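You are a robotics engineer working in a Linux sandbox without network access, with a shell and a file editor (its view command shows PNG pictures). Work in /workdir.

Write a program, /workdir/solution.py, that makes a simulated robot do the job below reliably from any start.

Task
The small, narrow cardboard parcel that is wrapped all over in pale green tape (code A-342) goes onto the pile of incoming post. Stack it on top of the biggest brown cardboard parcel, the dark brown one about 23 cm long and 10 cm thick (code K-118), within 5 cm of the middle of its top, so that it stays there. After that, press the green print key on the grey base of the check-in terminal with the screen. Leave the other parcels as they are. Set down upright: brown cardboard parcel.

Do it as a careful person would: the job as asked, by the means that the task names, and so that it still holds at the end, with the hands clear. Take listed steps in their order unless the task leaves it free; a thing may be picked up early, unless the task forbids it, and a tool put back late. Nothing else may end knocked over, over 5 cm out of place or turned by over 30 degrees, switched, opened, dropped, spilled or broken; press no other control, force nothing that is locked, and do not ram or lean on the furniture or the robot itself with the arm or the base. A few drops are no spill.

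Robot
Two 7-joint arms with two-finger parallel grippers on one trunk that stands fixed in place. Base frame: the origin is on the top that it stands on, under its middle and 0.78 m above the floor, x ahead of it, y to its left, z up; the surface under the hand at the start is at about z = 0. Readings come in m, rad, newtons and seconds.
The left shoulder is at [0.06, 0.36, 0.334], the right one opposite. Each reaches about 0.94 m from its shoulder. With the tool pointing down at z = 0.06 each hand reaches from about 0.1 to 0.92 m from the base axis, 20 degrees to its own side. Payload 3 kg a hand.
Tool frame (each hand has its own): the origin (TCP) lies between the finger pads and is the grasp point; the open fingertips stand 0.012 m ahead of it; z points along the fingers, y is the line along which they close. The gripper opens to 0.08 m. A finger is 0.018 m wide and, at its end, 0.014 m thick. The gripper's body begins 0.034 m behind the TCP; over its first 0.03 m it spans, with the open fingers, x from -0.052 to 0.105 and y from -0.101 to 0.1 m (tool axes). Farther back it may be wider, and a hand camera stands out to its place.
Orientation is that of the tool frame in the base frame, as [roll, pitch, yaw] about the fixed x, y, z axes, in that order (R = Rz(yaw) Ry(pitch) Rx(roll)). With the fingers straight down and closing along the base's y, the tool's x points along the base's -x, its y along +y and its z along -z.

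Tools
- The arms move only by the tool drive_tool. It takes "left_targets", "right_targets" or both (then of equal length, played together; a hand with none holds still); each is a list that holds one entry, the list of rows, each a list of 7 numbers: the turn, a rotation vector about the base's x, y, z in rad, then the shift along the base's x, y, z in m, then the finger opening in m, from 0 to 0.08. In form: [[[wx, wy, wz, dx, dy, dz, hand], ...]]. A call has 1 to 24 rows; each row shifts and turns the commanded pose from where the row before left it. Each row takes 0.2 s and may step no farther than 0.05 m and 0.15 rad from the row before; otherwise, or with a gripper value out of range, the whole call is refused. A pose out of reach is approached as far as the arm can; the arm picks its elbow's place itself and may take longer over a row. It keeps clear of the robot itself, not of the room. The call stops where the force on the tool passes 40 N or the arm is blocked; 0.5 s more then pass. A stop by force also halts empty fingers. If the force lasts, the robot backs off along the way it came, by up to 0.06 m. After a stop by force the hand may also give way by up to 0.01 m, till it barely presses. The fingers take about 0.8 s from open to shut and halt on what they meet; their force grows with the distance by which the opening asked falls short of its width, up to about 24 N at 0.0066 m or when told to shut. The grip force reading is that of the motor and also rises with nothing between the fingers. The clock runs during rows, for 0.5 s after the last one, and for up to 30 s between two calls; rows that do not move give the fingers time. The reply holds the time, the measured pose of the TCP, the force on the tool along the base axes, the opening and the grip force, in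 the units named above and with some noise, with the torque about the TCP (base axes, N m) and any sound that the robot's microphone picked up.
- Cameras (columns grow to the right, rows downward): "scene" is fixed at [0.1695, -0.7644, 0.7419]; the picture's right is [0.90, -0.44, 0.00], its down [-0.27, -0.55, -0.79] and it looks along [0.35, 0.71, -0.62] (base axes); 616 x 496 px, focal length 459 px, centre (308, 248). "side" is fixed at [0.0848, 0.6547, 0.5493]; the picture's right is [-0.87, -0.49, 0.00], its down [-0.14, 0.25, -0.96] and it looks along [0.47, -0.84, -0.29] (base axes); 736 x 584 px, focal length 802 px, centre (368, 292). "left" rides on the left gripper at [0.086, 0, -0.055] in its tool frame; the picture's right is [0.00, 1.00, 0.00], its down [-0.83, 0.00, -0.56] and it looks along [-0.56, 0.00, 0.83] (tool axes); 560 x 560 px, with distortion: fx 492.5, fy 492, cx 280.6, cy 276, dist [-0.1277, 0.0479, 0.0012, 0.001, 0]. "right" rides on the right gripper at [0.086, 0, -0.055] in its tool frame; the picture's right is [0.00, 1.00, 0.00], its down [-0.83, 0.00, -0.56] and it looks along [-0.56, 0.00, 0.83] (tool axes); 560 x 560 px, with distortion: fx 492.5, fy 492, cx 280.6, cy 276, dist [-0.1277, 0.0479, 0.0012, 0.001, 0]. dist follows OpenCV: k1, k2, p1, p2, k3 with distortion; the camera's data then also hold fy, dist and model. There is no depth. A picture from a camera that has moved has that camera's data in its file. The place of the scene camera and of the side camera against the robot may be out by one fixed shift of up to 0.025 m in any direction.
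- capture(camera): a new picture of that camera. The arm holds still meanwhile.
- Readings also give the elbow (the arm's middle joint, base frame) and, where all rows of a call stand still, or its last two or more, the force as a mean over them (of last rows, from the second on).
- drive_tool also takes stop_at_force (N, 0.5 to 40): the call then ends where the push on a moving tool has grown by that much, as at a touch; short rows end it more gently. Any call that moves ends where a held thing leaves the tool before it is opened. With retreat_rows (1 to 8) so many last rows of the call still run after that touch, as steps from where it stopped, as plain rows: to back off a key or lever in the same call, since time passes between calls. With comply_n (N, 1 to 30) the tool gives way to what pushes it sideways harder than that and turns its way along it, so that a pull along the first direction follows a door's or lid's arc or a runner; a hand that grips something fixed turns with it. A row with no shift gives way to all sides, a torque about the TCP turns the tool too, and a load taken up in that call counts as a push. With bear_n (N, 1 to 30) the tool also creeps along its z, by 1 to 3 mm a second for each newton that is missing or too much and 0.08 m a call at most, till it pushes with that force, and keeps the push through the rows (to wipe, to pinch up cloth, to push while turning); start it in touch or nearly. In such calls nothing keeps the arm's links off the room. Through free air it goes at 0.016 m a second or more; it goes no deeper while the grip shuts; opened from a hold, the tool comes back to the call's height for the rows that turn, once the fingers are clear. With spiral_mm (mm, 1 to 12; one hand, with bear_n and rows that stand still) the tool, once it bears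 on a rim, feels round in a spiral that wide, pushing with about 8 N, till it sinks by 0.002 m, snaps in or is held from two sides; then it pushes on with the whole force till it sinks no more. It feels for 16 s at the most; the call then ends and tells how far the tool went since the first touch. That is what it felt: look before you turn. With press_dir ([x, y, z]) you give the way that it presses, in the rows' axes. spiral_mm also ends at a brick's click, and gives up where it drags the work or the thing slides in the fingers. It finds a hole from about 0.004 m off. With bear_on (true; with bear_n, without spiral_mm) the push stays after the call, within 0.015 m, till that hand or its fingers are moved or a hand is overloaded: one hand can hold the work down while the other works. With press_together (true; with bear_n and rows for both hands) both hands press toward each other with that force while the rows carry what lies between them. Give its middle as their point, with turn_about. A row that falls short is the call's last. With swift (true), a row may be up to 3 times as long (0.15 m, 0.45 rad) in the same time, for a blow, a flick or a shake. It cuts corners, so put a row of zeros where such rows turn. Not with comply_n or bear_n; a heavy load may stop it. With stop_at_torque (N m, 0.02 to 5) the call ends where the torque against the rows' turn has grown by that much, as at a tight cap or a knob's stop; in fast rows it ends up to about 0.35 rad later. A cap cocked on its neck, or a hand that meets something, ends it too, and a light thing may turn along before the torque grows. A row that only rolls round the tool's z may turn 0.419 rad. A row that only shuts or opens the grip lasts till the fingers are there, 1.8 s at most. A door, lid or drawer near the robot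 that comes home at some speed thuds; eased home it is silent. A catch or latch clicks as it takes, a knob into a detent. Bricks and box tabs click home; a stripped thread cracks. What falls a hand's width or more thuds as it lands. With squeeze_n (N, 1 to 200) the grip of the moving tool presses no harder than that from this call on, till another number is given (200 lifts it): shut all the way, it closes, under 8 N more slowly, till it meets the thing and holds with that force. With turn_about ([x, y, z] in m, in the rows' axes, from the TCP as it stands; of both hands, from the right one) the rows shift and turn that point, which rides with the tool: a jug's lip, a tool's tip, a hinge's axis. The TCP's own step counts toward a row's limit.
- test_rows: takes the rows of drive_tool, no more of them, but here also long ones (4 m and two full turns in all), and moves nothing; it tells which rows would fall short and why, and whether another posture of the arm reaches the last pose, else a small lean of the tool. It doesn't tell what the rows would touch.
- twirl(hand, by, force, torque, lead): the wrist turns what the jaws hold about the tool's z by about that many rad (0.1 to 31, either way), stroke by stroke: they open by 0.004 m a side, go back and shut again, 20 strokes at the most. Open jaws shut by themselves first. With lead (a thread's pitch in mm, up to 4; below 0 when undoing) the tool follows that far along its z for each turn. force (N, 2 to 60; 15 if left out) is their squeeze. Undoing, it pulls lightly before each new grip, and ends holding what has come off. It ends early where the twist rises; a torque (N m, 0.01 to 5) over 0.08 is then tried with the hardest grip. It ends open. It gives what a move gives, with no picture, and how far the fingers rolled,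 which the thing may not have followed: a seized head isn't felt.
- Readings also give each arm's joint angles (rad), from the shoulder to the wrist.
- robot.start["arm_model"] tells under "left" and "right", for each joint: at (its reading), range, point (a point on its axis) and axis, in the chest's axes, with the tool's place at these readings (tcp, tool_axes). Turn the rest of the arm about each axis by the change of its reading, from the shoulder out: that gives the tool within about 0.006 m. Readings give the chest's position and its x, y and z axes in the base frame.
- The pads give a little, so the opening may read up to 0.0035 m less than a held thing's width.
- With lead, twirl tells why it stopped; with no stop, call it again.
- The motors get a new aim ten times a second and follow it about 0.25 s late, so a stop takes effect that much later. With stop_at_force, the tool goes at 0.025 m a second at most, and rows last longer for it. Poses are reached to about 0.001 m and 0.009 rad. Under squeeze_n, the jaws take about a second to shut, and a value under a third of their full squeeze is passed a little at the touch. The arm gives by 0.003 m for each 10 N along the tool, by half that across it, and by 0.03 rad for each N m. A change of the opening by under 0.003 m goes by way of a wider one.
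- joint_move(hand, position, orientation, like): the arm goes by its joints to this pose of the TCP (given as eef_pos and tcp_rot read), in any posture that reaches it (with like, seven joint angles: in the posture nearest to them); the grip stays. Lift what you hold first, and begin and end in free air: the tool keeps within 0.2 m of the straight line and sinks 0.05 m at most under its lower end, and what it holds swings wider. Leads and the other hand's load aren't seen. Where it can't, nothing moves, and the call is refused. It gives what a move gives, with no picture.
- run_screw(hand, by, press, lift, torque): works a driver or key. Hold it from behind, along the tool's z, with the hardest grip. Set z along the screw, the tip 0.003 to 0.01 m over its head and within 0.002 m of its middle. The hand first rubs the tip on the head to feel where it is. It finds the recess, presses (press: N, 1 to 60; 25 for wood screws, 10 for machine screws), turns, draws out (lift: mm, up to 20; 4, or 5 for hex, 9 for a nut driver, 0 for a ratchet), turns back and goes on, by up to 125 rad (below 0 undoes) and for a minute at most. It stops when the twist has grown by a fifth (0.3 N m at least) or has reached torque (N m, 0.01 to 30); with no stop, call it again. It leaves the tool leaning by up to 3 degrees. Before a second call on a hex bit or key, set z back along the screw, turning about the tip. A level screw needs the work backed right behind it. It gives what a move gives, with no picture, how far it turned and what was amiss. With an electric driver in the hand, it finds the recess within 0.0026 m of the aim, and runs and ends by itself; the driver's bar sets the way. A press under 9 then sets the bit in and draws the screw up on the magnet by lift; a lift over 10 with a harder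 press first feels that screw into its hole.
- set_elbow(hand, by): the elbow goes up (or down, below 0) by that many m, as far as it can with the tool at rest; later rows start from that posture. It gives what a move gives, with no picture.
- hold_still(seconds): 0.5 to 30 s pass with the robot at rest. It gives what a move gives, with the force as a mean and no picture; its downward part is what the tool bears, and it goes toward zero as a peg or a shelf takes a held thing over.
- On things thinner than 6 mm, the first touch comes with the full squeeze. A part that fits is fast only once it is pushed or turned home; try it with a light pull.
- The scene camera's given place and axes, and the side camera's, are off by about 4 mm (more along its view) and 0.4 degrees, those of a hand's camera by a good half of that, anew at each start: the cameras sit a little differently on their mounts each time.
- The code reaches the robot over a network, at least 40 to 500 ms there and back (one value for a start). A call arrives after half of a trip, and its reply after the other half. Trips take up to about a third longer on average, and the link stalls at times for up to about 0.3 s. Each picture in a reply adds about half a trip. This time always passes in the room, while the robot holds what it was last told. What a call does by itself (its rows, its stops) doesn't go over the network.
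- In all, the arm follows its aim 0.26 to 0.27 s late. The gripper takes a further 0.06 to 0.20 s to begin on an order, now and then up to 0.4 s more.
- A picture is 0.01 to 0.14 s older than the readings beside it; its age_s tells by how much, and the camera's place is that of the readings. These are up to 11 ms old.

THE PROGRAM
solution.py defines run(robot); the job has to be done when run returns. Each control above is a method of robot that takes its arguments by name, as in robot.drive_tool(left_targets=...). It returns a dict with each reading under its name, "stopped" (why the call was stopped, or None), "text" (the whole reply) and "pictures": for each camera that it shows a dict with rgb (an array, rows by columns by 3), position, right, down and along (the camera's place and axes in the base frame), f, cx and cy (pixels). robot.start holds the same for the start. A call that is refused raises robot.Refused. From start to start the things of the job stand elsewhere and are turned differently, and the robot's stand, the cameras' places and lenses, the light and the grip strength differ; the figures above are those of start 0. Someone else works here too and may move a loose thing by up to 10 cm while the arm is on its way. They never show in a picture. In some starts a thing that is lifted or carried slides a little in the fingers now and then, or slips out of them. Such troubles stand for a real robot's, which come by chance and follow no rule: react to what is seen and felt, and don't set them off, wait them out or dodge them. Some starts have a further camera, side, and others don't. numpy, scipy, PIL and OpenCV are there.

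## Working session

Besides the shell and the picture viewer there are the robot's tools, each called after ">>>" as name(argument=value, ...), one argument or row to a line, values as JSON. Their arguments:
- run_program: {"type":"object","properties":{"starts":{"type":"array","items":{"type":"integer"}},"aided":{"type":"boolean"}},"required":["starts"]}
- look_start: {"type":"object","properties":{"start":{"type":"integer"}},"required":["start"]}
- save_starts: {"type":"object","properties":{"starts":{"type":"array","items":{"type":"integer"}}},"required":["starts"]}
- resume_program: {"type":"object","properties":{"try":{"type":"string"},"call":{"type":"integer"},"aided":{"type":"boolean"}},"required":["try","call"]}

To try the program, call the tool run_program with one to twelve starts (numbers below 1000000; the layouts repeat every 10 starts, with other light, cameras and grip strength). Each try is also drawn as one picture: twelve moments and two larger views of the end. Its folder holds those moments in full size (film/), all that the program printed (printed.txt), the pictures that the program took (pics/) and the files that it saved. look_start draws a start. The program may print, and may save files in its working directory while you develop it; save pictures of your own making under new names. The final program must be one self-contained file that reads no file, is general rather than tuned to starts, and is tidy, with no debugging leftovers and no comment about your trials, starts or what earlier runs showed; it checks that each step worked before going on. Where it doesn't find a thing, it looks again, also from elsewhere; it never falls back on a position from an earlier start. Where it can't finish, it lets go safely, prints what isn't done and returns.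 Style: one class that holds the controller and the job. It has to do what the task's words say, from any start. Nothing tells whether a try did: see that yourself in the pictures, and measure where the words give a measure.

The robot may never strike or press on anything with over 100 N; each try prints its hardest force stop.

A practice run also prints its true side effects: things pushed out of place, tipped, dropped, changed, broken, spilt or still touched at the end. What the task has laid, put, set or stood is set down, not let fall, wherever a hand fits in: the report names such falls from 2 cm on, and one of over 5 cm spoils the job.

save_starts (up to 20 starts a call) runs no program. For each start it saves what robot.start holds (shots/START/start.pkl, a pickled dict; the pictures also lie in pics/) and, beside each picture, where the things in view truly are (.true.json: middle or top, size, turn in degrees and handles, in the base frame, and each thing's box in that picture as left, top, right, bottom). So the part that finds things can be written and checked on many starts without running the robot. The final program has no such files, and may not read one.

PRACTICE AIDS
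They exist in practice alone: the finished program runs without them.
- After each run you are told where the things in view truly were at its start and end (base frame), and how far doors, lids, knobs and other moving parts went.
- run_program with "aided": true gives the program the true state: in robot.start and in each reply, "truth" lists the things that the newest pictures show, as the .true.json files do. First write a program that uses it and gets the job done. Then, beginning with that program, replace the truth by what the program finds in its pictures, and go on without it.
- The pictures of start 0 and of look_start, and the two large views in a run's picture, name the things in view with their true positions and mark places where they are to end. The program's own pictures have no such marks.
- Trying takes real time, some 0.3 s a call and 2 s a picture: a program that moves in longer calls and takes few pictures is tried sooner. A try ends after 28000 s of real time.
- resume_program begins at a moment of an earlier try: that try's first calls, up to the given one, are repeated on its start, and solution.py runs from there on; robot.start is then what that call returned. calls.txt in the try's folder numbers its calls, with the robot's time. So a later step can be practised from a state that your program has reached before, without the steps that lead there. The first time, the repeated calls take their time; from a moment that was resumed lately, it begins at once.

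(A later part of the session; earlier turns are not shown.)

```bash
cd /workdir && md5sum solution.py dev/job*.py && wc -l dev/job.py && sed -n 1,330p dev/job.py
```

```text
bae3b4594e9c0505ae62306615eedf18  solution.py
6d69ea2b72ec633539116f826de358bf  dev/job.py
e0283a8876212c668ea11e52a7af6432  dev/job_v1.py
08d674036c72a5f7fa001ac2268869a4  dev/job_v2.py
bfdaec966cbf5a8abdb69ca7b25d27a5  dev/job_v3.py
d9a65dd36e8b1592b813b21e081a04f2  dev/job_v4.py
bae3b4594e9c0505ae62306615eedf18  dev/job_v5.py
2d49f4bfc14825f428f202b29ea05230  dev/job_v6.py
825 dev/job.py
"""Stack the green-taped parcel on the big brown parcel, then press the print key."""
from contextlib import suppress
from itertools import product
from types import SimpleNamespace

import cv2
import numpy as np
from numpy.linalg import norm
from scipy.optimize import least_squares
from scipy.spatial import ConvexHull
from scipy.spatial.transform import Rotation

UP = np.array([0.0, 0.0, 1.0])
FINGERS_DOWN = Rotation.from_euler("y", np.pi)
CORNERS = np.array(list(product((-0.5, 0.5), repeat=3)))

# The things: length, width and height in m.
GREEN = np.array([0.135, 0.067, 0.071])
GREEN_CAP = np.array([0.133, 0.065, 0.010])     # its top, where the tape looks palest
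GREEN_ROLLED = np.array([0.134, 0.068, 0.068])  # on whichever long face it lies
BROWN = np.array([0.228, 0.163, 0.080])
KEY_SIDE = 0.023

# The robot. A pose is x, y, z of the TCP, the heading that the hand's camera faces,
# the lean of the fingers toward that heading, and their bank toward its left.
OTHER = {"left": "right", "right": "left"}
SHOULDER = {"left": np.array([0.06, 0.36]), "right": np.array([0.06, -0.36])}
MID_WRIST = {"left": -np.pi / 4, "right": np.pi / 4}    # middle of the wrist's turn, from the arm's line
ARM_ROOM = ((0.21, 0.32), (0.50, 0.40))                 # so far behind the TCP, so far off the shoulder's axis
OPEN, SHUT = 0.08, 0.0
FINGERTIP = 0.012
HOVER, NEAR = (0.15, 0.03), (0.06, 0.0)                 # a hand looks from so far back, and toward its camera
ROLL, ROLL_HEADING = 0.9, -3.5                          # banked so far, a parcel on its side tips onto its base
DRAG = 0.08                                             # how far the parcel is drawn over the desk at a time
PALM = np.array([*product((-0.04, 0, 0.04), (-0.1, -0.06, 0.06, 0.1), [-0.034])])       # points in the tool frame
HAND = np.array([*PALM, *product((0.08, 0.105), (-0.03, 0, 0.03), [-0.034]),            # with the camera
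                 *product((-0.07, 0.07), (-0.07, 0.07), [-0.38])])                      # and the wrist, on its way in
PARK = {"left": np.array([0.42, 0.25, 0.50, 0.0, -0.2, 0.0]), "right": np.array([0.33, -0.78, 0.55, 1.3, 0.0, 0.0])}
GATE = {"left": np.array([0.35, -0.04, 0.42]), "right": np.array([0.40, -0.36, 0.46])}
SHARED_SPOT = np.array([0.32, -0.24, 0.0])              # both hands can grasp here, at any heading
LEANS = (0.0, -0.3, 0.3, -0.5, 0.5)
GRASP_OFFSETS = (0.0, -0.025, 0.025, -0.05, 0.05)       # along the parcel, from its middle
TOUCH_OFFSETS = (0.0, -0.045, 0.045, -0.09, 0.09)
LOOKOUTS = {
    "right": np.array([[0.42, -0.30, 0.47, 0.0, -0.55, 0.0], [0.34, -0.14, 0.50, 0.3, -0.55, 0.0],
                       [0.38, -0.48, 0.52, 0.0, -0.55, 0.0], [0.48, -0.22, 0.50, 0.0, -0.30, 0.0]]),
    "left": np.array([[0.45, 0.17, 0.50, 0.0, -0.20, 0.0], [0.42, 0.30, 0.55, 0.0, -0.45, 0.0],
                      [0.34, 0.04, 0.52, -0.3, -0.55, 0.0], [0.45, 0.42, 0.55, 0.0, -0.20, 0.0]]),
}


# ---------------------------------------------------------------- geometry

def level(angle):
    """The level unit vector at an angle from the base's x."""
    return np.array([np.cos(angle), np.sin(angle), 0.0])


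def wrap(angle, period=2 * np.pi):
    return (angle + period / 2) % period - period / 2


def pose_at(point, heading, lean, bank=0.0):
    return np.array([*point, heading, lean, bank], float)


def shifted(pose, shift):
    return pose + np.array([*shift, 0.0, 0.0, 0.0])


def attitude(pose):
    return Rotation.from_euler("ZYX", pose[3:] * [1, -1, 1]) * FINGERS_DOWN


def pose_of(point, turn, near_heading):
    """The pose of a tool with this attitude."""
    heading, pitch, bank = (turn * FINGERS_DOWN.inv()).as_euler("ZYX")
    return pose_at(point, near_heading + wrap(heading - near_heading), -pitch, bank)


def backed_off(pose, distance, toward_camera=0.0):
    """The pose drawn back along the fingers."""
    return shifted(pose, attitude(pose).apply([toward_camera, 0.0, -distance]))


def wrist_turn(hand, point, heading):
    """The heading as the hand's wrist can take it at a point, and how far that is from the arm's line."""
    away = point[:2] - SHOULDER[hand]
    line = np.arctan2(away[1], away[0])
    turn = MID_WRIST[hand] + wrap(heading - line - MID_WRIST[hand])
    return line + turn, abs(turn)


def cramp(hand, pose):
    """How much room (m) the arm lacks in a pose: there its elbow is bent to the limit or its wrist is straight."""
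    return max(0.0, *(room - norm(backed_off(pose, back)[:2] - SHOULDER[hand]) for back, room in ARM_ROOM))


def box_corners(box, size):
    """The corners of a box of this size that hangs from the top of a fitted box."""
    return box.top + ((CORNERS - UP / 2) * size) @ box.turn.T


def is_aslant(box):
    return box.turn[2, 2] < np.cos(0.12)


def apart(one, other):
    """How far the ends of two sightings of a parcel lie from each other; along its length it counts less."""
    along, across = (one.top - other.top) @ np.array([level(one.yaw), level(one.yaw + np.pi / 2)]).T
    return np.hypot(0.4 * along, across) + abs(wrap(one.yaw - other.yaw, np.pi)) * one.size[0] / 2


def camera_axes(pic):
    return np.array([pic["right"], pic["down"], pic["along"]], float)


def lens(pic):
    matrix = np.array([[pic["f"], 0, pic["cx"]], [0, pic.get("fy", pic["f"]), pic["cy"]], [0, 0, 1.0]])
    return matrix, np.array(pic.get("dist", np.zeros(5)), float)


def undistort(pic, pixels):
    """Pixels as points of the plane 1 m ahead of the camera."""
    return cv2.undistortPoints(np.asarray(pixels, float).reshape(-1, 1, 2), *lens(pic))[:, 0]


def rays(pic, flat):
    return np.column_stack([flat, np.ones(len(flat))]) @ camera_axes(pic)


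def at_height(pic, flat, z):
    """Where the rays through these undistorted points pass the height z."""
    ray = rays(pic, flat)
    return pic["position"] + ray * ((z - pic["position"][2]) / np.minimum(ray[:, 2], -0.05))[:, None]


def to_pixels(pic, points):
    local = (np.reshape(points, (-1, 3)) - pic["position"]) @ camera_axes(pic).T
    local[:, 2] = np.maximum(local[:, 2], 0.01)
    pixels = cv2.projectPoints(local, np.zeros(3), np.zeros(3), *lens(pic))[0][:, 0]
    return np.clip(np.round(pixels), -5000, 5000).astype(np.int32)


def crossing(sightings):
    """The point nearest to the rays of these sightings, and how far the worst ray passes from it."""
    across = [np.eye(3) - np.outer(s.ray, s.ray) / (s.ray @ s.ray) for s in sightings]
    weights = [a * s.side ** 2 for a, s in zip(across, sightings)]
    point = np.linalg.solve(sum(weights), sum(w @ s.eye for w, s in zip(weights, sightings)))
    return point, max(norm(a @ (point - s.eye)) for a, s in zip(across, sightings))


# ------------------------------------------------------------------ vision

def colours(pic):
    """Per pixel: log ratios of green to red and of green to blue, and brightness.

    The open fingers, in the picture's lower corners, are the grey that takes out the camera's colour cast.
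    """
    rgb = cv2.GaussianBlur(pic["rgb"].astype(np.float32), (0, 0), 1.2) + 4
    fingers = np.concatenate([rgb[-110:-10, :20], rgb[-110:-10, -20:]]).reshape(-1, 3)
    fingers = fingers[fingers[:, 1] >= np.median(fingers[:, 1])]
    red, green, blue = cv2.split(rgb / np.median(fingers / fingers[:, 1:2], axis=0))
    return np.log(green / red), np.log(green / blue), green


def disc(size):
    return cv2.getStructuringElement(cv2.MORPH_ELLIPSE, (size, size))


def blobs(mask, least, smooth=5):
    """The connected parts of a mask with at least so many pixels, biggest first."""
    mask = cv2.morphologyEx(mask.astype(np.uint8), cv2.MORPH_OPEN, disc(smooth))
    _, labels, stats, _ = cv2.connectedComponentsWithStats(mask, connectivity=4)
    areas = stats[1:, cv2.CC_STAT_AREA]
    return [labels == i + 1 for i in np.argsort(-areas) if areas[i] >= least]


def filled_hull(pic, pixels):
    mask = np.zeros(pic["rgb"].shape[:2], np.uint8)
    return cv2.fillConvexPoly(mask, cv2.convexHull(pixels), 1) > 0


def grown(mask, size):
    return cv2.dilate(mask.astype(np.uint8), disc(size)) > 0


def outline(pic, blob, hidden=None):
    """A blob's hull, undistorted. Its edge is the part that runs along the blob, in plain view."""
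    hull = filled_hull(pic, cv2.findNonZero(blob.astype(np.uint8)))
    contours, _ = cv2.findContours(hull.astype(np.uint8), cv2.RETR_EXTERNAL, cv2.CHAIN_APPROX_NONE)
    pixels = contours[0][::max(1, len(contours[0]) // 160), 0]
    trusted = grown(blob, 11) if hidden is None else grown(blob, 11) & ~grown(hidden, 5)
    in_frame = np.all((pixels > 2) & (pixels < np.array(blob.shape[::-1]) - 3), axis=1)
    real = trusted[pixels[:, 1], pixels[:, 0]] & in_frame
    flat = undistort(pic, pixels)
    return SimpleNamespace(pic=pic, flat=flat, edge=flat[real], share=real.mean(), area=hull.sum())


def green_outlines(pic):
    """Outlines of the patches that have the colour of the pale green tape; glare may cut through them."""
    by_red, by_blue, light = colours(pic)
    green = by_red + by_blue
    found = []
    for core in blobs((by_red > -0.04) & (by_red < 0.2) & (green > 0.22) & (green < 0.44) & (light > 45), 400)[:3]:
        usual = np.median(light[core])
        tape = (by_red > np.median(by_red[core]) - 0.14) & (green > 0.15) & (by_blue > 0.09) & (light > 0.55 * usual)
        glare = grown(light > 245, 31) & (light > usual)
        joined = next((part for part in blobs(tape | glare, 400) if (part & core).any()), core)
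        parts = blobs(tape & joined, 200, smooth=3)
        if parts:
            found.append(outline(pic, np.any(parts, axis=0)))
    return [shape for shape in found if shape.share > 0.5]


def khaki_outlines(pic):
    """Outlines of the patches that have any colour of the green parcel, from its khaki sides to its pale top."""
    by_red, by_blue, _ = colours(pic)
    khaki = (by_red + by_blue > 0.09) & (by_blue - by_red < 0.68) & (by_red < 0.2)
    khaki = cv2.morphologyEx(khaki.astype(np.uint8), cv2.MORPH_OPEN, disc(5))
    found = [outline(pic, part) for part in blobs(cv2.morphologyEx(khaki, cv2.MORPH_CLOSE, disc(7)), 1500, 11)[:5]]
    return [shape for shape in found if shape.share > 0.6]


def brown_outlines(pic, corners=None):
    """Outlines of the patches of dark brown cardboard, biggest first; a box at these corners hides some."""
    by_red, by_blue, light = colours(pic)
    warmth = (by_blue - by_red) / 2
    card = (warmth > 0.13) & (warmth < 0.48) & (by_red + by_blue > 0.06) & (by_red < -0.02) & (light < 100)
    card = cv2.morphologyEx(card.astype(np.uint8), cv2.MORPH_CLOSE, disc(5)) > 0
    hidden = np.zeros_like(card) if corners is None else filled_hull(pic, to_pixels(pic, corners))
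    parts = [part & ~hidden for part in blobs(card | hidden, 3000, smooth=7)[:3]]
    found = [outline(pic, part, hidden) for part in parts if part.sum() > 3000]
    return [shape for shape in found if shape.share > 0.45]


def outline_gaps(shape, corners):
    """How far (m) each point of an outline's edge lies outside the silhouette of a box."""
    local = (corners - shape.pic["position"]) @ camera_axes(shape.pic).T
    depth = np.maximum(local[:, 2], 0.01)
    sides = ConvexHull(local[:, :2] / depth[:, None]).equations
    return (shape.edge @ sides[:, :2].T + sides[:, 2]).max(axis=1) * depth.mean()


def fit_box(shapes, guess, size, slack, height_slack=0.02, tilt_slack=0.02):
    """The pose of a roughly level box whose silhouette follows the outlines."""
    def turn(p):
        return Rotation.from_euler("xyz", p[3:6]).as_matrix()

    def corners(p):
        return p[:3] + (CORNERS * (size + p[6:])) @ turn(p).T

    def gaps(p):
        return np.concatenate([outline_gaps(shape, corners(p)) for shape in shapes])

    def residuals(p):
        misses = gaps(p) / slack
        return np.concatenate([misses / (1 + misses ** 2) ** 0.25, (p - first) / spread])

    first = np.array([*(guess.top - UP * size[2] / 2), 0, 0, guess.yaw, 0, 0, 0])
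    spread = np.array([0.05, 0.05, height_slack, tilt_slack, tilt_slack, 0.5, *np.full(3, 0.006 * size[0])])
    p = least_squares(residuals, first, x_scale=[1, 1, 1, 10, 10, 10, 1, 1, 1], max_nfev=40).x
    filled = min(s.area / (filled_hull(s.pic, to_pixels(s.pic, corners(p))).sum() + 1) for s in shapes)
    return SimpleNamespace(top=p[:3] + turn(p)[:, 2] * (size[2] + p[8]) / 2, yaw=p[5], turn=turn(p), size=size + p[6:],
                           misfit=np.percentile(np.abs(gaps(p)), 70), filled=filled, shapes=shapes, fallen=False)


def rough_box(shape, size, height=None):
    """A first top and yaw for a level box; without a height, from the outline's apparent size."""
    def spread(z):
        points = at_height(shape.pic, shape.flat, z)[:, :2].astype(np.float32)
        middle, sides, angle = cv2.minAreaRect(points)
        return middle, sides, np.radians(angle + 90 * (sides[1] > sides[0]))

    if height is None:
        eye = shape.pic["position"][2]
        scale = np.sqrt(size[0] * size[1] / max(np.prod(spread(0.0)[1]), 1e-6))
        height = np.clip(eye * (1 - scale), 0.0, eye - 0.05)
    middle, _, yaw = spread(height)
    return SimpleNamespace(top=np.array([*middle, height]), yaw=yaw)


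def best_box(boxes, tolerance):
    """The box that follows its outlines best, among those that they fill and that stand at a likely height."""
    likely = [box for box in boxes if box.misfit < tolerance and box.filled > 0.6 and 0.05 < box.top[2] < 0.4]
    return min(likely, key=lambda box: box.misfit, default=None)


def see_cap(pic, before=None):
    """The green parcel by its pale top, if it stands upright; before is where it was just seen."""
    shapes = green_outlines(pic)
    if before:
        box = best_box([fit_box([shape], before, GREEN_CAP, 0.0015, 0.0001) for shape in shapes], 0.003)
        if box:
            return box
    boxes = []
    for shape in shapes:
        box = fit_box([shape], rough_box(shape, GREEN_CAP), GREEN_CAP, 0.0015)
        if abs(box.top[2] - GREEN[2]) < 0.04:           # it stands on the desk, so its height is known
            box = fit_box([shape], rough_box(shape, GREEN_CAP, GREEN[2]), GREEN_CAP, 0.0015, 0.0001)
        boxes.append(box)
    return best_box(boxes, 0.004)


def see_body(pic, near):
    """The green parcel by its whole silhouette, near a place. If it has fallen over, its top is to its left."""
    boxes = []
    for shape in khaki_outlines(pic):
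        box = fit_box([shape], rough_box(shape, GREEN_ROLLED, GREEN_ROLLED[2]), GREEN_ROLLED, 0.002, 0.002)
        if box.misfit > 0.0013:                         # it doesn't lie flat on the desk
            box = fit_box([shape], rough_box(shape, GREEN_ROLLED + 0.02), GREEN_ROLLED, 0.002, 0.05, 0.2)
        if box.filled > 0.85 and box.top[2] < 0.25 and box.turn[2, 2] > 0.7 and norm((box.top - near)[:2]) < 0.55:
            boxes.append(box)
    box = best_box(boxes, 0.0018)
    if box:
        by_red, by_blue, _ = colours(pic)
        grid = np.array([(*place, 0.0) for place in product(np.linspace(-0.8, 0.8, 33), repeat=2)])
        columns, rows = np.clip(to_pixels(pic, box.top + grid * box.size @ box.turn.T), 0, min(by_red.shape) - 1).T
        khaki = by_red[rows, columns] < -0.07
        pale = ~khaki & ((by_red + by_blue)[rows, columns] > 0.12)
        box.fallen = khaki[np.abs(grid).max(axis=1) < 0.36].mean() > 0.25
        # All that is pale lies toward its top. If nothing pale shows, the top faces away from the camera.
        if np.mean(pale * grid[:, 1]) < 0.02 * (pic["position"] - box.top) @ box.turn[:, 1]:
            box.yaw, box.turn = box.yaw + np.pi, box.turn * [-1, -1, 1]
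    return box


def see_green(pic, near=None, before=None):
    """The green parcel. If it has fallen over or lies aslant, it is only found near a given place."""
    cap, body = see_cap(pic, before), None if near is None else see_body(pic, near)
```

```bash
cd /workdir && sed -n 330,825p dev/job.py
```

```text
    cap, body = see_cap(pic, before), None if near is None else see_body(pic, near)
    if cap and body and norm((cap.top - body.top)[:2]) < 0.08 and (body.fallen or is_aslant(body)):
        return body
    return cap or body


def see_brown(pic, hidden=None, before=None):
    """The big brown parcel, if the picture shows it. If it was seen before, only near there and as high."""
    for shape in brown_outlines(pic, hidden):
        if before:
            box = fit_box([shape], before, BROWN, 0.003, 0.001)
        else:
            box = fit_box([shape], rough_box(shape, BROWN), BROWN, 0.003)
        if best_box([box], 0.006) and not (before and norm(box.top - before.top) > 0.13):
            return box
    return None


def bare_desk(pic, parcel):
    """The picture with a mask of where it shows the wood of the desk or the green parcel."""
    by_red, by_blue, _ = colours(pic)
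    bare = (by_blue - by_red > 0.66) | filled_hull(pic, to_pixels(pic, box_corners(parcel, GREEN + 0.02)))
    return SimpleNamespace(pic=pic, bare=cv2.morphologyEx(bare.astype(np.uint8), cv2.MORPH_CLOSE, disc(5)) > 0)


def clutter(desk, points):
    """The share of the points behind which something else than bare desk was seen; unseen ones count half."""
    columns, rows = to_pixels(desk.pic, points).T
    seen = (rows >= 0) & (rows < desk.bare.shape[0]) & (columns >= 0) & (columns < desk.bare.shape[1])
    return (np.sum(~desk.bare[rows[seen], columns[seen]]) + np.sum(~seen) / 2) / len(points)


def crowding(desk, pose, part):
    """How much of a part of the hand is, in this pose, over something else than bare desk."""
    return clutter(desk, np.minimum(pose[:3] + attitude(pose).apply(part), [np.inf, np.inf, 0.1]))


def key_sightings(pic):
    """Rays to the dull green patches that stand on a grey ground, biggest first."""
    by_red, by_blue, light = colours(pic)
    green = by_red + by_blue
    found = []
    for patch in blobs((by_red > 0.15) & (green > 0.32) & (by_blue > 0.06) & (light > 25), 120, smooth=3):
        ring = grown(patch, 21) & ~grown(patch, 9)
        grey = (np.abs(green[ring]) < 0.2) & (light[ring] > np.median(light[patch]))
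        if grey.mean() > 0.55 and outline(pic, patch).share > 0.95:
            rows, columns = np.nonzero(patch)
            ray = rays(pic, undistort(pic, [[columns.mean(), rows.mean()]]))[0]
            side = np.sqrt(patch.sum()) / pic["f"]
            eye = np.array(pic["position"], float)
            found.append(SimpleNamespace(eye=eye, ray=ray, side=side, point=eye + ray * KEY_SIDE / side))
    return found


# ----------------------------------------------------------------- the job

class ParcelJob:
    """Drives the two arms and does the job. A step that can't be done raises RuntimeError."""

    def __init__(self, robot):
        self.robot = robot
        self.now = robot.start                          # the newest readings
        self.opening = {hand: OPEN for hand in OTHER}
        self.aim = dict.fromkeys(OTHER, np.zeros(6))    # the pose that each hand was last told
        self.aim_at_rest(*OTHER)
        self.brown = None
        self.desk = None
        self.last_place = None                          # where the green parcel was last seen or held
        self.stacked = self.pressed = False
        self.spent = []                                 # poses at the parcel that were of no use
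        self.blocked = []                               # places of the parcel where a grasping hand met something
        self.side_aim = {hand: 0.0 for hand in OTHER}   # a correction along the fingers' closing line

    # ---- moving

    def measured(self, hand):
        """The hand's pose by the newest readings."""
        turn = Rotation.from_euler("xyz", self.now[hand + "_tcp_rot"])
        return pose_of(self.now[hand + "_eef_pos"], turn, self.aim[hand][3])

    def aim_at_rest(self, *hands):
        """Take the poses where the hands stand as their aims, as the robot does after a stop."""
        self.aim.update({hand: self.measured(hand) for hand in hands})

    def path(self, hand, goals, step, turn):
        """Poses from the hand's aim through the goals, at most a step and a turn apart."""
        poses = [self.aim[hand]]
        for goal in goals:
            way = goal - poses[-1]
            count = int(np.ceil(max(norm(way[:3]) / step, norm(way[3:]) / turn, 0.1)))
            poses.extend(np.linspace(poses[-1], goal, count + 1)[1:])
        return poses[1:]

    def targets(self, hand, poses):
        """The argument of drive_tool that takes the hand through these poses."""
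        rows = [[*(attitude(pose) * attitude(last).inv()).as_rotvec(), *(pose - last)[:3], self.opening[hand]]
                for last, pose in zip([self.aim[hand], *poses], poses)]
        return {hand + "_targets": [np.round(rows, 6).tolist()]}

    def drive(self, hand, poses, **options):
        """One call of drive_tool; tells whether the hand got to the last pose."""
        self.now = self.robot.drive_tool(**self.targets(hand, poses), **options)
        self.aim[hand] = poses[-1]
        miss = self.measured(hand) - poses[-1]
        arrived = not self.now["stopped"] and norm(miss[:3]) < 0.012 and norm(miss[3:]) < 0.05
        if not arrived:
            self.aim_at_rest(*(OTHER if self.now["stopped"] else [hand]))
        return arrived

    def move(self, hand, *goals, step=0.04, **options):
        """Move in straight lines through the goals; tells whether the hand got there."""
        poses = self.path(hand, goals, step, 0.11)
        return all(self.drive(hand, poses[first:first + 20], **options) for first in range(0, len(poses), 20))

    def feel(self, hand, goal, force):
        """Move slowly toward the goal; tells whether the hand met something on the way."""
        self.move(hand, goal, step=0.003, stop_at_force=force)
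        return "force" in (self.now["stopped"] or "")

    def reaches(self, hand, *goals):
        try:
            reply = self.robot.test_rows(**self.targets(hand, self.path(hand, goals, 1.0, 0.8)))
        except self.robot.Refused:
            return False
        return "every row is in reach" in reply["text"]

    def route(self, hand, goal):
        """The way to a pose through free air: by the hand's gate, if it is far and one end is low."""
        here = self.aim[hand]
        far = norm((goal - here)[:3]) > 0.18 or abs(goal[3] - here[3]) > 0.9
        if far and min(here[2], goal[2]) < 0.36:
            return [pose_at(GATE[hand], (here[3] + goal[3]) / 2, 0.0), goal]
        return [goal]

    def travel(self, hand, goal):
        """Go to a pose through free air. If the arm meets something, it goes back the way it came."""
        for stop in self.route(hand, goal):
            came_from = self.aim[hand]
            if not self.move(hand, stop):
                if self.now["stopped"]:
                    self.move(hand, came_from, step=0.02)
                return False
        return True

    def park(self, hand):
        """Take the hand out of the other one's way."""
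        for _ in range(3):
            if norm((self.aim[hand] - PARK[hand])[:3]) < 0.03 or self.travel(hand, PARK[hand]):
                return
        raise RuntimeError(f"the {hand} hand can't get out of the way")

    def set_fingers(self, hand, opening):
        self.opening[hand] = opening
        self.drive(hand, [self.aim[hand]])

    def holds(self, hand):
        return self.opening[hand] == SHUT and 0.05 < self.now[hand + "_gripper_width"] < 0.078

    def withdraw(self, hand):
        """Open the fingers and draw them back, clear of what stood between them."""
        if not self.holds(hand):
            self.move(hand, backed_off(self.aim[hand], 0.04), step=0.015)
        if self.opening[hand] != OPEN:
            self.set_fingers(hand, OPEN)
        self.move(hand, backed_off(self.aim[hand], 0.06), step=0.015)
        self.move(hand, backed_off(self.aim[hand], 0.06, 0.03))

    # ---- looking

    def look(self, hand):
        return self.robot.capture(camera=hand)["pictures"][hand]

    def look_around(self, *hands):
        """Pictures from one lookout after another."""
        for hand in hands:
            self.park(OTHER[hand])
            for lookout in LOOKOUTS[hand]:
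                self.travel(hand, lookout)
                yield self.look(hand)

    def view_pile(self, top):
        """Two pictures of the pile from above, side by side."""
        pics = []
        for side in (0.055, -0.055):
            self.travel("left", pose_at(top + [-0.16, side, 0.26], 0.0, -0.2))
            pics.append(self.look("left"))
        return pics

    def measure_brown(self, pics, hidden=None):
        """The brown parcel from two pictures, whose rays give its height too."""
        boxes = [box for box in (see_brown(pic, hidden, self.brown) for pic in pics) if box]
        if len(boxes) < 2:
            return None
        return best_box([fit_box([box.shapes[0] for box in boxes], boxes[0], BROWN, 0.003)], 0.008)

    def find_brown(self):
        for pic in self.look_around("left"):
            rough = see_brown(pic)
            brown = rough and self.measure_brown(self.view_pile(rough.top))
            if brown:
                return brown
        raise RuntimeError("the big brown parcel isn't to be seen")

    def find_green(self, hand=None):
        """The green parcel, seen by the hand that was at work on it or else from the lookouts."""
        parcel = hand and see_green(self.look(hand), self.last_place)
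        if parcel:
            return parcel
        for pic in self.look_around("right", "left"):
            parcel = see_green(pic, self.last_place)
            if parcel:
                self.desk = bare_desk(pic, parcel)
                return parcel
        raise RuntimeError("the green parcel isn't to be seen")

    # ---- picking up

    def grasp_pose(self, parcel, grasp):
        """The pose in which the fingers stand astride the parcel, square to its sides."""
        turn = parcel.turn if is_aslant(parcel) else Rotation.from_euler("z", parcel.yaw).as_matrix()
        if np.cos(parcel.yaw - grasp.heading) < 0:
            turn = turn * [-1, -1, 1]
        point = parcel.top + turn @ [grasp.offset, self.side_aim[grasp.hand], -grasp.depth]
        return pose_of(point, Rotation.from_matrix(turn) * attitude(pose_at(point, 0.0, grasp.lean)), grasp.heading)

    def awkwardness(self, hand, pose, lean, strain):
        """What speaks against a pose at the parcel: lean, strain on the joints, things around, having failed."""
        repeats = sum(norm((pose - spent) * [20, 20, 0, 1, 2, 0]) < 0.45 for spent in self.spent)
        joints = 0.3 * strain + 60 * cramp(hand, pose)
        return 3 * abs(lean) + joints + 14 * crowding(self.desk, pose, HAND) + 2.5 * repeats

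    def grasps(self, parcel):
        """All ways to grasp the parcel, with a little reach to spare. Those that aren't direct only shift it."""
        blocked = any(norm(parcel.top - place) < 0.03 for place in self.blocked)
        for hand, flip, lean, offset in product(OTHER, (0, np.pi), LEANS, GRASP_OFFSETS):
            heading, strain = wrist_turn(hand, parcel.top, parcel.yaw + flip)
            direct = hand == "left" and offset == 0 and abs(lean) < (0.1 if parcel.fallen else 0.4)
            depth = 0.012 if direct and parcel.fallen else 0.026 - 0.026 * abs(lean)
            grasp = SimpleNamespace(hand=hand, heading=heading, flip=flip, lean=lean, offset=offset, depth=depth,
                                    hang=GREEN[2] - depth, direct=direct, act=self.carry)
            pose = self.grasp_pose(parcel, grasp)
            hemmed_in = blocked or (not direct and crowding(self.desk, pose, PALM) > 0.15)
            grasp.cost = 3 * (not direct) + 14 * hemmed_in + 40 * abs(offset)
            grasp.cost += self.awkwardness(hand, pose, lean, strain)
            spare = [shifted(pose, 0.007 * level(angle)) for angle in np.arange(4) * np.pi / 2]
            grasp.way = [backed_off(pose, *HOVER), backed_off(pose, *NEAR), pose, *spare, shifted(pose, 0.06 * UP)]
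            yield grasp

    def drags(self, parcel):
        """All ways to draw the parcel toward a free place, with one or both open fingertips on its top."""
        pull = (self.free_spot() - parcel.top) * [1, 1, 0]
        if norm(pull) < 0.03 or parcel.top[2] > GREEN[2] + 0.03:
            return
        pull *= DRAG / max(norm(pull), DRAG)
        for hand, side, lean, offset in product(OTHER, (np.pi / 2, -np.pi / 2), LEANS, TOUCH_OFFSETS):
            heading, strain = wrist_turn(hand, parcel.top, parcel.yaw + side)
            pose = backed_off(pose_at(parcel.top + offset * level(parcel.yaw), heading, lean), FINGERTIP)
            cost = 10 + 20 * abs(offset) + self.awkwardness(hand, pose, lean, strain)
            below = shifted(pose, -0.012 * UP)
            way = [backed_off(pose, *HOVER), shifted(pose, 0.025 * UP), below, shifted(below, pull)]
            yield SimpleNamespace(hand=hand, pull=pull, cost=cost, way=way, act=self.draw_clear)

    def choose(self, parcel):
        """The least awkward grasp or drag that its arm reaches."""
        for option in sorted([*self.grasps(parcel), *self.drags(parcel)], key=lambda option: option.cost):
            self.park(OTHER[option.hand])
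            if self.reaches(option.hand, *self.route(option.hand, option.way[0]), *option.way[1:]):
                return option
        raise RuntimeError("no hand can get at the green parcel where it stands")

    def draw_clear(self, parcel, drag):
        """Draw the parcel by its top out of a corner where it can't be grasped well."""
        hand, (hover, above, below, _) = drag.hand, drag.way
        self.spent.append(below)
        if not self.travel(hand, hover):
            return
        seen = see_green(self.look(hand), parcel.top, parcel)
        if seen and apart(seen, parcel) > 0.015:
            return
        if self.move(hand, above, step=0.02) and self.feel(hand, below, 4.0):
            here = self.aim[hand]
            self.move(hand, *[here] * 6, shifted(here, drag.pull), step=0.006, bear_n=8.0, press_dir=[0, 0, -1])
        self.move(hand, shifted(self.aim[hand], 0.025 * UP), step=0.005)
        self.aim_at_rest(hand)
        self.move(hand, backed_off(self.aim[hand], *HOVER))

    def close_in(self, parcel, grasp):
        """Bring the hand right over the parcel, looking twice. Gives the parcel as last seen, or None."""
        hand = grasp.hand
        for stand_off, tolerance in ((HOVER, 0.015), (NEAR, 0.008)):
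            came_from, pose = self.aim[hand], self.grasp_pose(parcel, grasp)
            seen = self.travel(hand, backed_off(pose, *stand_off)) and see_green(self.look(hand), parcel.top, parcel)
            if not seen or seen.fallen != parcel.fallen or apart(seen, parcel) > tolerance:
                if not seen or stand_off == NEAR:
                    self.spent.append(pose)
                if stand_off == NEAR:
                    self.travel(hand, came_from)
                return None
            parcel = seen
        return parcel

    def pick(self, parcel, grasp):
        """Grasp the parcel. Tells whether it is held; if not, the hand is clear of it."""
        parcel = self.close_in(parcel, grasp)
        if not parcel:
            return False
        hand, pose = grasp.hand, self.grasp_pose(parcel, grasp)
        touched = self.move(hand, backed_off(pose, 0.055)) and self.feel(hand, pose, 5.0)
        if norm((self.aim[hand] - pose)[:3]) < 0.008:
            self.set_fingers(hand, SHUT)
            if self.holds(hand):
                return True
        elif touched and abs(self.aim[hand][2] - FINGERTIP - parcel.top[2]) < 0.008:
            # A fingertip came down on the parcel's edge: aim to one side next, then to the other.
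            if self.side_aim[hand] < 0:
                self.blocked.append(parcel.top)
            self.side_aim[hand] = -0.004 if self.side_aim[hand] > 0 else 0.004
        elif self.now["stopped"]:
            self.blocked.append(parcel.top)
        self.spent.append(pose)
        self.withdraw(hand)
        return False

    # ---- setting down

    def set_down(self, hand, height):
        """Lower the parcel till it bears, with the TCP at about this height, and let go; else keep it."""
        here = self.aim[hand]
        self.last_place = here[:3]
        if self.holds(hand):
            bears = self.feel(hand, shifted(here, (height - 0.035 - here[2]) * UP), 4.5)
            if self.holds(hand) and not bears:
                self.move(hand, here, step=0.02)
                return
        self.withdraw(hand)

    def free_spot(self):
        """The barest place on the desk near the spot that both hands reach well."""
        patch = np.array([radius * level(hour * np.pi / 6) for radius in (0.03, 0.06, 0.085) for hour in range(12)])
        spots = [SHARED_SPOT + [x, y, 0.0] for x, y in product(np.linspace(-0.06, 0.06, 7), repeat=2)]
        return min(spots, key=lambda spot: norm(spot - SHARED_SPOT) + clutter(self.desk, spot + patch))

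    def put_on_desk(self, grasp, roll=False):
        """Carry the parcel to a free place where it is easy to grasp. Roll it there, if it lies on its side."""
        hand, here = grasp.hand, self.aim[grasp.hand]
        heading = ROLL_HEADING + grasp.flip if roll else grasp.heading
        low = pose_at(self.free_spot() + grasp.offset * level(heading) + (grasp.hang + 0.025) * UP, heading, grasp.lean)
        lifted = backed_off(here, 0.055)
        way = [np.array([*low[:2], *lifted[2:]]), low]  # the hand turns only once it is over the free place
        if roll:
            way.append(pose_at(low[:3], heading, 0.0, ROLL * np.cos(grasp.flip)))
        self.park(OTHER[hand])
        arrived = self.move(hand, lifted, step=0.01) and self.move(hand, *way, step=0.02)
        if self.holds(hand) and not arrived:
            self.spent.append(here)
        self.set_down(hand, grasp.hang)
        if self.holds(hand):
            raise RuntimeError("the green parcel can't be set down on the desk")

    def watch_brown(self, grasp):
        """Look with the right hand whether the brown parcel is still under the held one."""
        held = SimpleNamespace(top=self.aim["left"][:3] + (GREEN[2] - grasp.hang + 0.01) * UP,
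                               turn=Rotation.from_euler("z", self.aim["left"][3]).as_matrix())
        self.travel("right", pose_at(self.brown.top + [-0.13, -0.37, 0.24], 1.2, 0.1))
        seen = see_brown(self.look("right"), box_corners(held, GREEN + 0.02), self.brown)
        moved = seen is not None and norm((seen.top - self.brown.top)[:2]) > 0.025
        if moved:
            self.brown = seen
        return moved

    def put_on_pile(self, grasp):
        """Carry the parcel over the brown one and set it down."""
        def over():
            # A wrist that leans ahead is turned aside, away from what stands behind the pile.
            heading = wrap(self.brown.yaw, np.pi) - (np.pi / 2 if grasp.lean < 0 else 0.0)
            return pose_at(self.brown.top + (grasp.hang + 0.035) * UP, heading, grasp.lean)

        here = self.aim["left"]
        way = [shifted(here, 0.04 * UP)]
        if norm((over() - here)[:3]) > 0.15:
            way = [shifted(here, 0.08 * UP), pose_at([*GATE["left"][:2], over()[2] + 0.01], here[3], here[4])]
        arrived = self.move("left", way[0], step=0.02) and self.move("left", *way[1:], over(), step=0.03)
        for _ in range(4):
            if not (arrived and self.holds("left") and self.watch_brown(grasp)):
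                break
            arrived = self.move("left", over(), step=0.03)
        if arrived or not self.holds("left"):
            self.set_down("left", self.brown.top[2] + grasp.hang)
        if self.holds("left"):
            self.put_on_desk(grasp)
            self.brown = self.find_brown()

    def look_at_stack(self):
        """The green parcel as seen on the pile, or None; the brown one is measured anew."""
        pics = self.view_pile(self.brown.top)
        boxes = [box for box in map(see_cap, pics) if box]
        if not boxes:
            return None
        parcel = fit_box([box.shapes[0] for box in boxes], boxes[0], GREEN_CAP, 0.0015)
        self.brown = self.measure_brown(pics, box_corners(parcel, GREEN + 0.01)) or self.brown
        return parcel

    def is_stacked(self, parcel, within):
        gap = parcel.top - GREEN[2] * UP - self.brown.top
        return not parcel.fallen and norm(gap[:2]) < within and abs(gap[2]) < 0.03

    def carry(self, parcel, grasp):
        """Take the parcel to the pile, or first to a better place on the desk."""
        if self.pick(parcel, grasp):
            if grasp.direct and not parcel.fallen:
                self.put_on_pile(grasp)
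            else:
                self.put_on_desk(grasp, roll=grasp.direct)

    # ---- the key

    def find_key(self):
        """The middle of the print key's top, from views that come ever nearer."""
        for pic in self.look_around("right"):
            for first in key_sightings(pic):
                sightings, point = [first], first.point
                for view in ([-0.10, -0.05, 0.28], [-0.04, -0.05, 0.13], [-0.04, 0.04, 0.13]):
                    self.travel("right", pose_at(point + view, 0.0, 0.0))
                    options = [(*crossing(sightings + [s]), s) for s in key_sightings(self.look("right"))]
                    point, miss, sighting = min(options, key=lambda option: option[1], default=(None, 1.0, None))
                    if miss > 0.012 or norm(sighting.point - point) > 0.06:
                        break
                    sightings.append(sighting)
                else:
                    return point
        raise RuntimeError("the green print key isn't to be seen")

    def press_key(self):
        for _ in range(3):
            key = self.find_key()
            self.set_fingers("right", SHUT)
            over = pose_at(key + (FINGERTIP + 0.025) * UP, 0.0, 0.0)
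            clicked = False
            if self.move("right", shifted(over, 0.02 * UP), over, step=0.02):
                self.drive("right", [self.aim["right"]] * 18, bear_n=5.0)
                clicked = "click" in self.now["text"]
                self.aim_at_rest("right")
            self.move("right", shifted(over, 0.02 * UP), shifted(over, [-0.04, 0.0, 0.14]), step=0.025)
            self.set_fingers("right", OPEN)
            if clicked:
                return
        raise RuntimeError("the print key didn't click")

    # ---- the whole

    def work(self):
        """Look, and do what is due: stack the parcel, then press the key, then see that the stack has held."""
        self.brown = self.find_brown()
        hand = None
        for _ in range(30):
            parcel = self.find_green(hand)
            if parcel.top[2] > self.brown.top[2]:
                parcel = self.look_at_stack() or parcel
            self.stacked = self.is_stacked(parcel, 0.045 if self.pressed else 0.03)
            if not self.stacked:
                self.pressed = False
                self.last_place = parcel.top
                option = self.choose(parcel)
                option.act(parcel, option)
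                hand = option.hand
            elif not self.pressed:
                self.press_key()
                self.pressed = True
                self.park("right")
                hand = "left"
            else:
                return
        raise RuntimeError("the green parcel doesn't come to stand on the brown one")

    def let_go(self):
        """Lower what a hand still holds till it bears, and take both hands out of the way."""
        for hand in filter(self.holds, OTHER):
            self.feel(hand, shifted(self.aim[hand], (0.02 - self.aim[hand][2]) * UP), 6.0)
            self.withdraw(hand)
        for hand in sorted(OTHER, key=lambda hand: self.aim[hand][2]):
            self.travel(hand, PARK[hand])

    def run(self):
        try:
            self.work()
            print("Done: the green parcel stands on the brown one and the print key was pressed.")
        except Exception as trouble:
            steps = {"stacking the green parcel": self.stacked, "pressing the print key": self.pressed}
            left_over = [step for step, done in steps.items() if not done] or ["the last check"]
            print(f"Not done: {' and '.join(left_over)} ({trouble}).")
            with suppress(self.robot.Refused):
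                self.let_go()


def run(robot):
    ParcelJob(robot).run()
```

```bash
cd /workdir && cat dev/mk.sh; echo ------; cat dev/sum3.sh; echo ------; cat dev/corner.py; echo -----; cat dev/dragy.py; echo ----; cat dev/opt.py; ls dev; ls
```

```text
#!/bin/bash
cd /workdir; cat dev/job.py dev/wrap.py "$@" > solution.py; python3 -c "import solution"
------
#!/bin/bash
cd /workdir; for d in runs/$1_*; do echo "== $d $(tail -1 $d/printed.txt | cut -c1-150 | sed 's/Done: the.*/ok/')"; grep -E "TRUE [gb]|GRASP|STOP|NONE|FALLEN|ASLANT|Error|SHORT|PLACED" $d/log.txt | grep -v -E "^ *[0-9.]+ (set_down|press_key).*(click|as much as)|SHORT of \([0-9. -]{12,14}0.(2[45]|0[0-3])|TRUE g \[0.6[0-9]*, [0-9.]+, 0.3|TRUE b \[0.607" | sed -E "s/'(hand|heading|lean|offset|direct|cost)': //g; s/ T \([^)]*\)//; s/ miss \([^)]*\)//; s/stopped in row//; s/the force on the tool changed by as much as was asked/force/; s/the held thing left the tool/SLIP/; s/; the commanded.*//; s/misfit //; s/ fill [0-9.]+//; s/ERR along/E/; s/ lat / /; s/ z / /; s/ yaw .*//;s/ tests.*//" | awk '/SLIP/{print $1,$2,"SLIP"; s=1; next} s&&/SHORT/{s=0; next} {s=0; print}' | uniq -c | sed -E 's/^ +1 +/ /; s/^ +/ /' | cut -c1-${2:-150}; done
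------
# experiment: slide the parcel to an awkward place within 10 cm, then do the job afresh
class Dev2(Dev):
    spot=None
    def free_spot(s): return s.spot if s.spot is not None else super().free_spot()
    def grasps(s,p): return [] if s.spot is not None else super().grasps(p)
    def work(s):
        p=s.find_green(); rng=np.random.default_rng(int(s.robot.start['pictures']['left']['rgb'].sum())%100000)
        foot=np.array([a*level(p.yaw)+b*level(p.yaw+np.pi/2) for a in np.linspace(-.075,.075,7) for b in np.linspace(-.042,.042,5)])
        best=None
        for _ in range(300):
            q=p.top*[1,1,0]+rng.uniform(.05,.10)*level(rng.uniform(-np.pi,0.3))
            if clutter(s.desk,q+foot+.03*UP)<.01 and norm(q[:2]-SHOULDER['right'])>.15:
                pose=pose_at(q+.045*UP,p.yaw,0); c=crowding(s.desk,pose,PALM)+.3*cramp('right',pose)+rng.uniform(0,.25)
                if best is None or c>best[0]: best=(c,q)
            if _>25 and best: break
        s.spot=best[1] if best else None
        for _ in range(3):
            if s.spot is None or norm((p.top-s.spot)[:2])<.031: break
            try: o=s.choose(p)
            except RuntimeError: break
            o.act(p,o); s.last_place=p.top; p=s.find_green(o.hand)
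        _LOG.clear(); L('PLACED',_f(p.top),'%.0f'%np.degrees(p.yaw),'for',_f(s.spot) if s.spot is not None else None)
        s.spot=None; s.spent=[]; s.blocked=[]; s.last_place=None; super().work()
Dev=Dev2
-----
# experiment: sideways drags with the fingertips at several distances behind the middle line
class Dev2(Dev):
    def work(s):
        p=s.find_green(); s.park('right'); home=p.top.copy(); out=[]
        for k,(trail,lean,step) in enumerate([(0,0,.006)]*4+[(.018,0,.006)]*4+[(0,.3,.006)]*2+[(.018,.3,.006)]*2):
            side=level(p.yaw+np.pi/2); side=side*(1 if (side@(np.array([.31,-.29,0])-p.top))>0 else -1)
            h=min((wrist_turn('left',p.top,p.yaw+a) for a in (np.pi/2,-np.pi/2)),key=lambda x:x[1])[0]
            pose=backed_off(pose_at(p.top-trail*side,h,lean),FINGERTIP)
            s.travel('left',backed_off(pose,*HOVER)); s.move('left',shifted(pose,.025*UP)); s.feel('left',shifted(pose,-.012*UP),4.)
            here=s.aim['left']; s.move('left',*[here]*6,shifted(here,.08*side),step=step,bear_n=8.,press_dir=[0,0,-1]); n=s.now
            r='trail %.3f lean %.1f dir %.0f F %s dz %.1f %s'%(trail,lean,np.degrees(np.arctan2(side[1],side[0])),_f(n['left_wrist_force'],1),1e3*(n['left_eef_pos'][2]-here[2]),(n['stopped'] or '')[:60])
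            s.move('left',shifted(s.aim['left'],.025*UP),step=.005); s.aim_at_rest('left'); s.move('left',backed_off(s.aim['left'],*HOVER))
            s.last_place=p.top; q=s.find_green('left'); L('EXP',r,'moved %.0f'%(1e3*(q.top-p.top)@side),_f(q.top)); p=q
Dev=Dev2
----
import sys,pickle,glob,time,numpy as np
sys.path.insert(0,'dev')
import job as J
from types import SimpleNamespace as S
def top(d,at=None,n=3):
    sh=pickle.load(open(d+'/shots.pkl','rb'))
    pic=next(s[2] for s in sh if s[0]=='look_around' and s[1]=='right'); p=J.see_green(pic)
    j=J.ParcelJob.__new__(J.ParcelJob); j.desk=J.bare_desk(pic,p); j.spent=[]; j.blocked=[]; j.side_aim={'left':0,'right':0}
    if at: p.top=np.array([*at[:2],.071]); p.yaw=np.radians(at[2]+90)
    t=time.process_time(); o=sorted([*j.grasps(p),*j.drags(p)],key=lambda o:o.cost); t=time.process_time()-t
    def f(o): return ('%s h%.1f l%.1f o%.3f %.1f'%(o.hand[0],o.heading,o.lean,o.offset,o.cost)) if hasattr(o,'depth') else 'DRAG %s h%.1f l%.1f %.1f'%(o.hand[0],o.way[2][3],o.way[2][4],o.cost)
    return p,o,f,t
if __name__=='__main__':
    for d,at in [('039_start2000',None),('039_start2000',(.344,-.5,-78)),('039_start2000',(.34,-.47,-78)),('039_start2000',(.34,-.45,-78)),('039_start2000',(.257,-.428,-75)),('039_start2000',(.41,-.42,-75)),('039_start2010',None),('039_start2020',None),('039_start2030',None)]:
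        p,o,f,t=top('runs/'+d,at); print(d[-4:],at,'%.2fs'%t,' | '.join(f(x) for x in [x for x in o if x.hand=='right'][:4]))
    for d in ['039_start2001','039_start2011']:
        p,o,f,t=top('runs/'+d); print(d[-4:],[(i,f(x)) for i,x in enumerate(o) if hasattr(x,'depth') and x.hand=='left' and x.lean==.3 and x.offset==-.05 and abs(x.heading+1.19)<.1],next((i,f(x)) for i,x in enumerate(o) if not hasattr(x,'depth')))
aided1.py
corner.py
cover.py
cover2.py
data.py
dragx.py
dragy.py
drop.py
final_v5.py
force.py
fp.py
job.py
job_v1.py
job_v2.py
job_v3.py
job_v4.py
job_v5.py
job_v6.py
kin.py
lat.py
m_left0.png
m_left1.png
m_right0.png
m_right1.png
m_scene0.png
m_scene1.png
m_side0.png
m_side1.png
map.py
mk.sh
mont.py
opt.py
probe.py
reg.py
res.py
roll.py
show.py
styles.py
sum.sh
sum2.sh
sum3.sh
summ.py
tf.py
tg.py
tv.py
tv2.py
tv3.py
tv4.py
v.png
vision.py
vs.py
vw.py
wb.py
wb2.py
wb3.py
wb4.py
wb5.py
wb6.py
wrap.py
xhead.py
dev
pics
runs
shots
solution.py
start0
```

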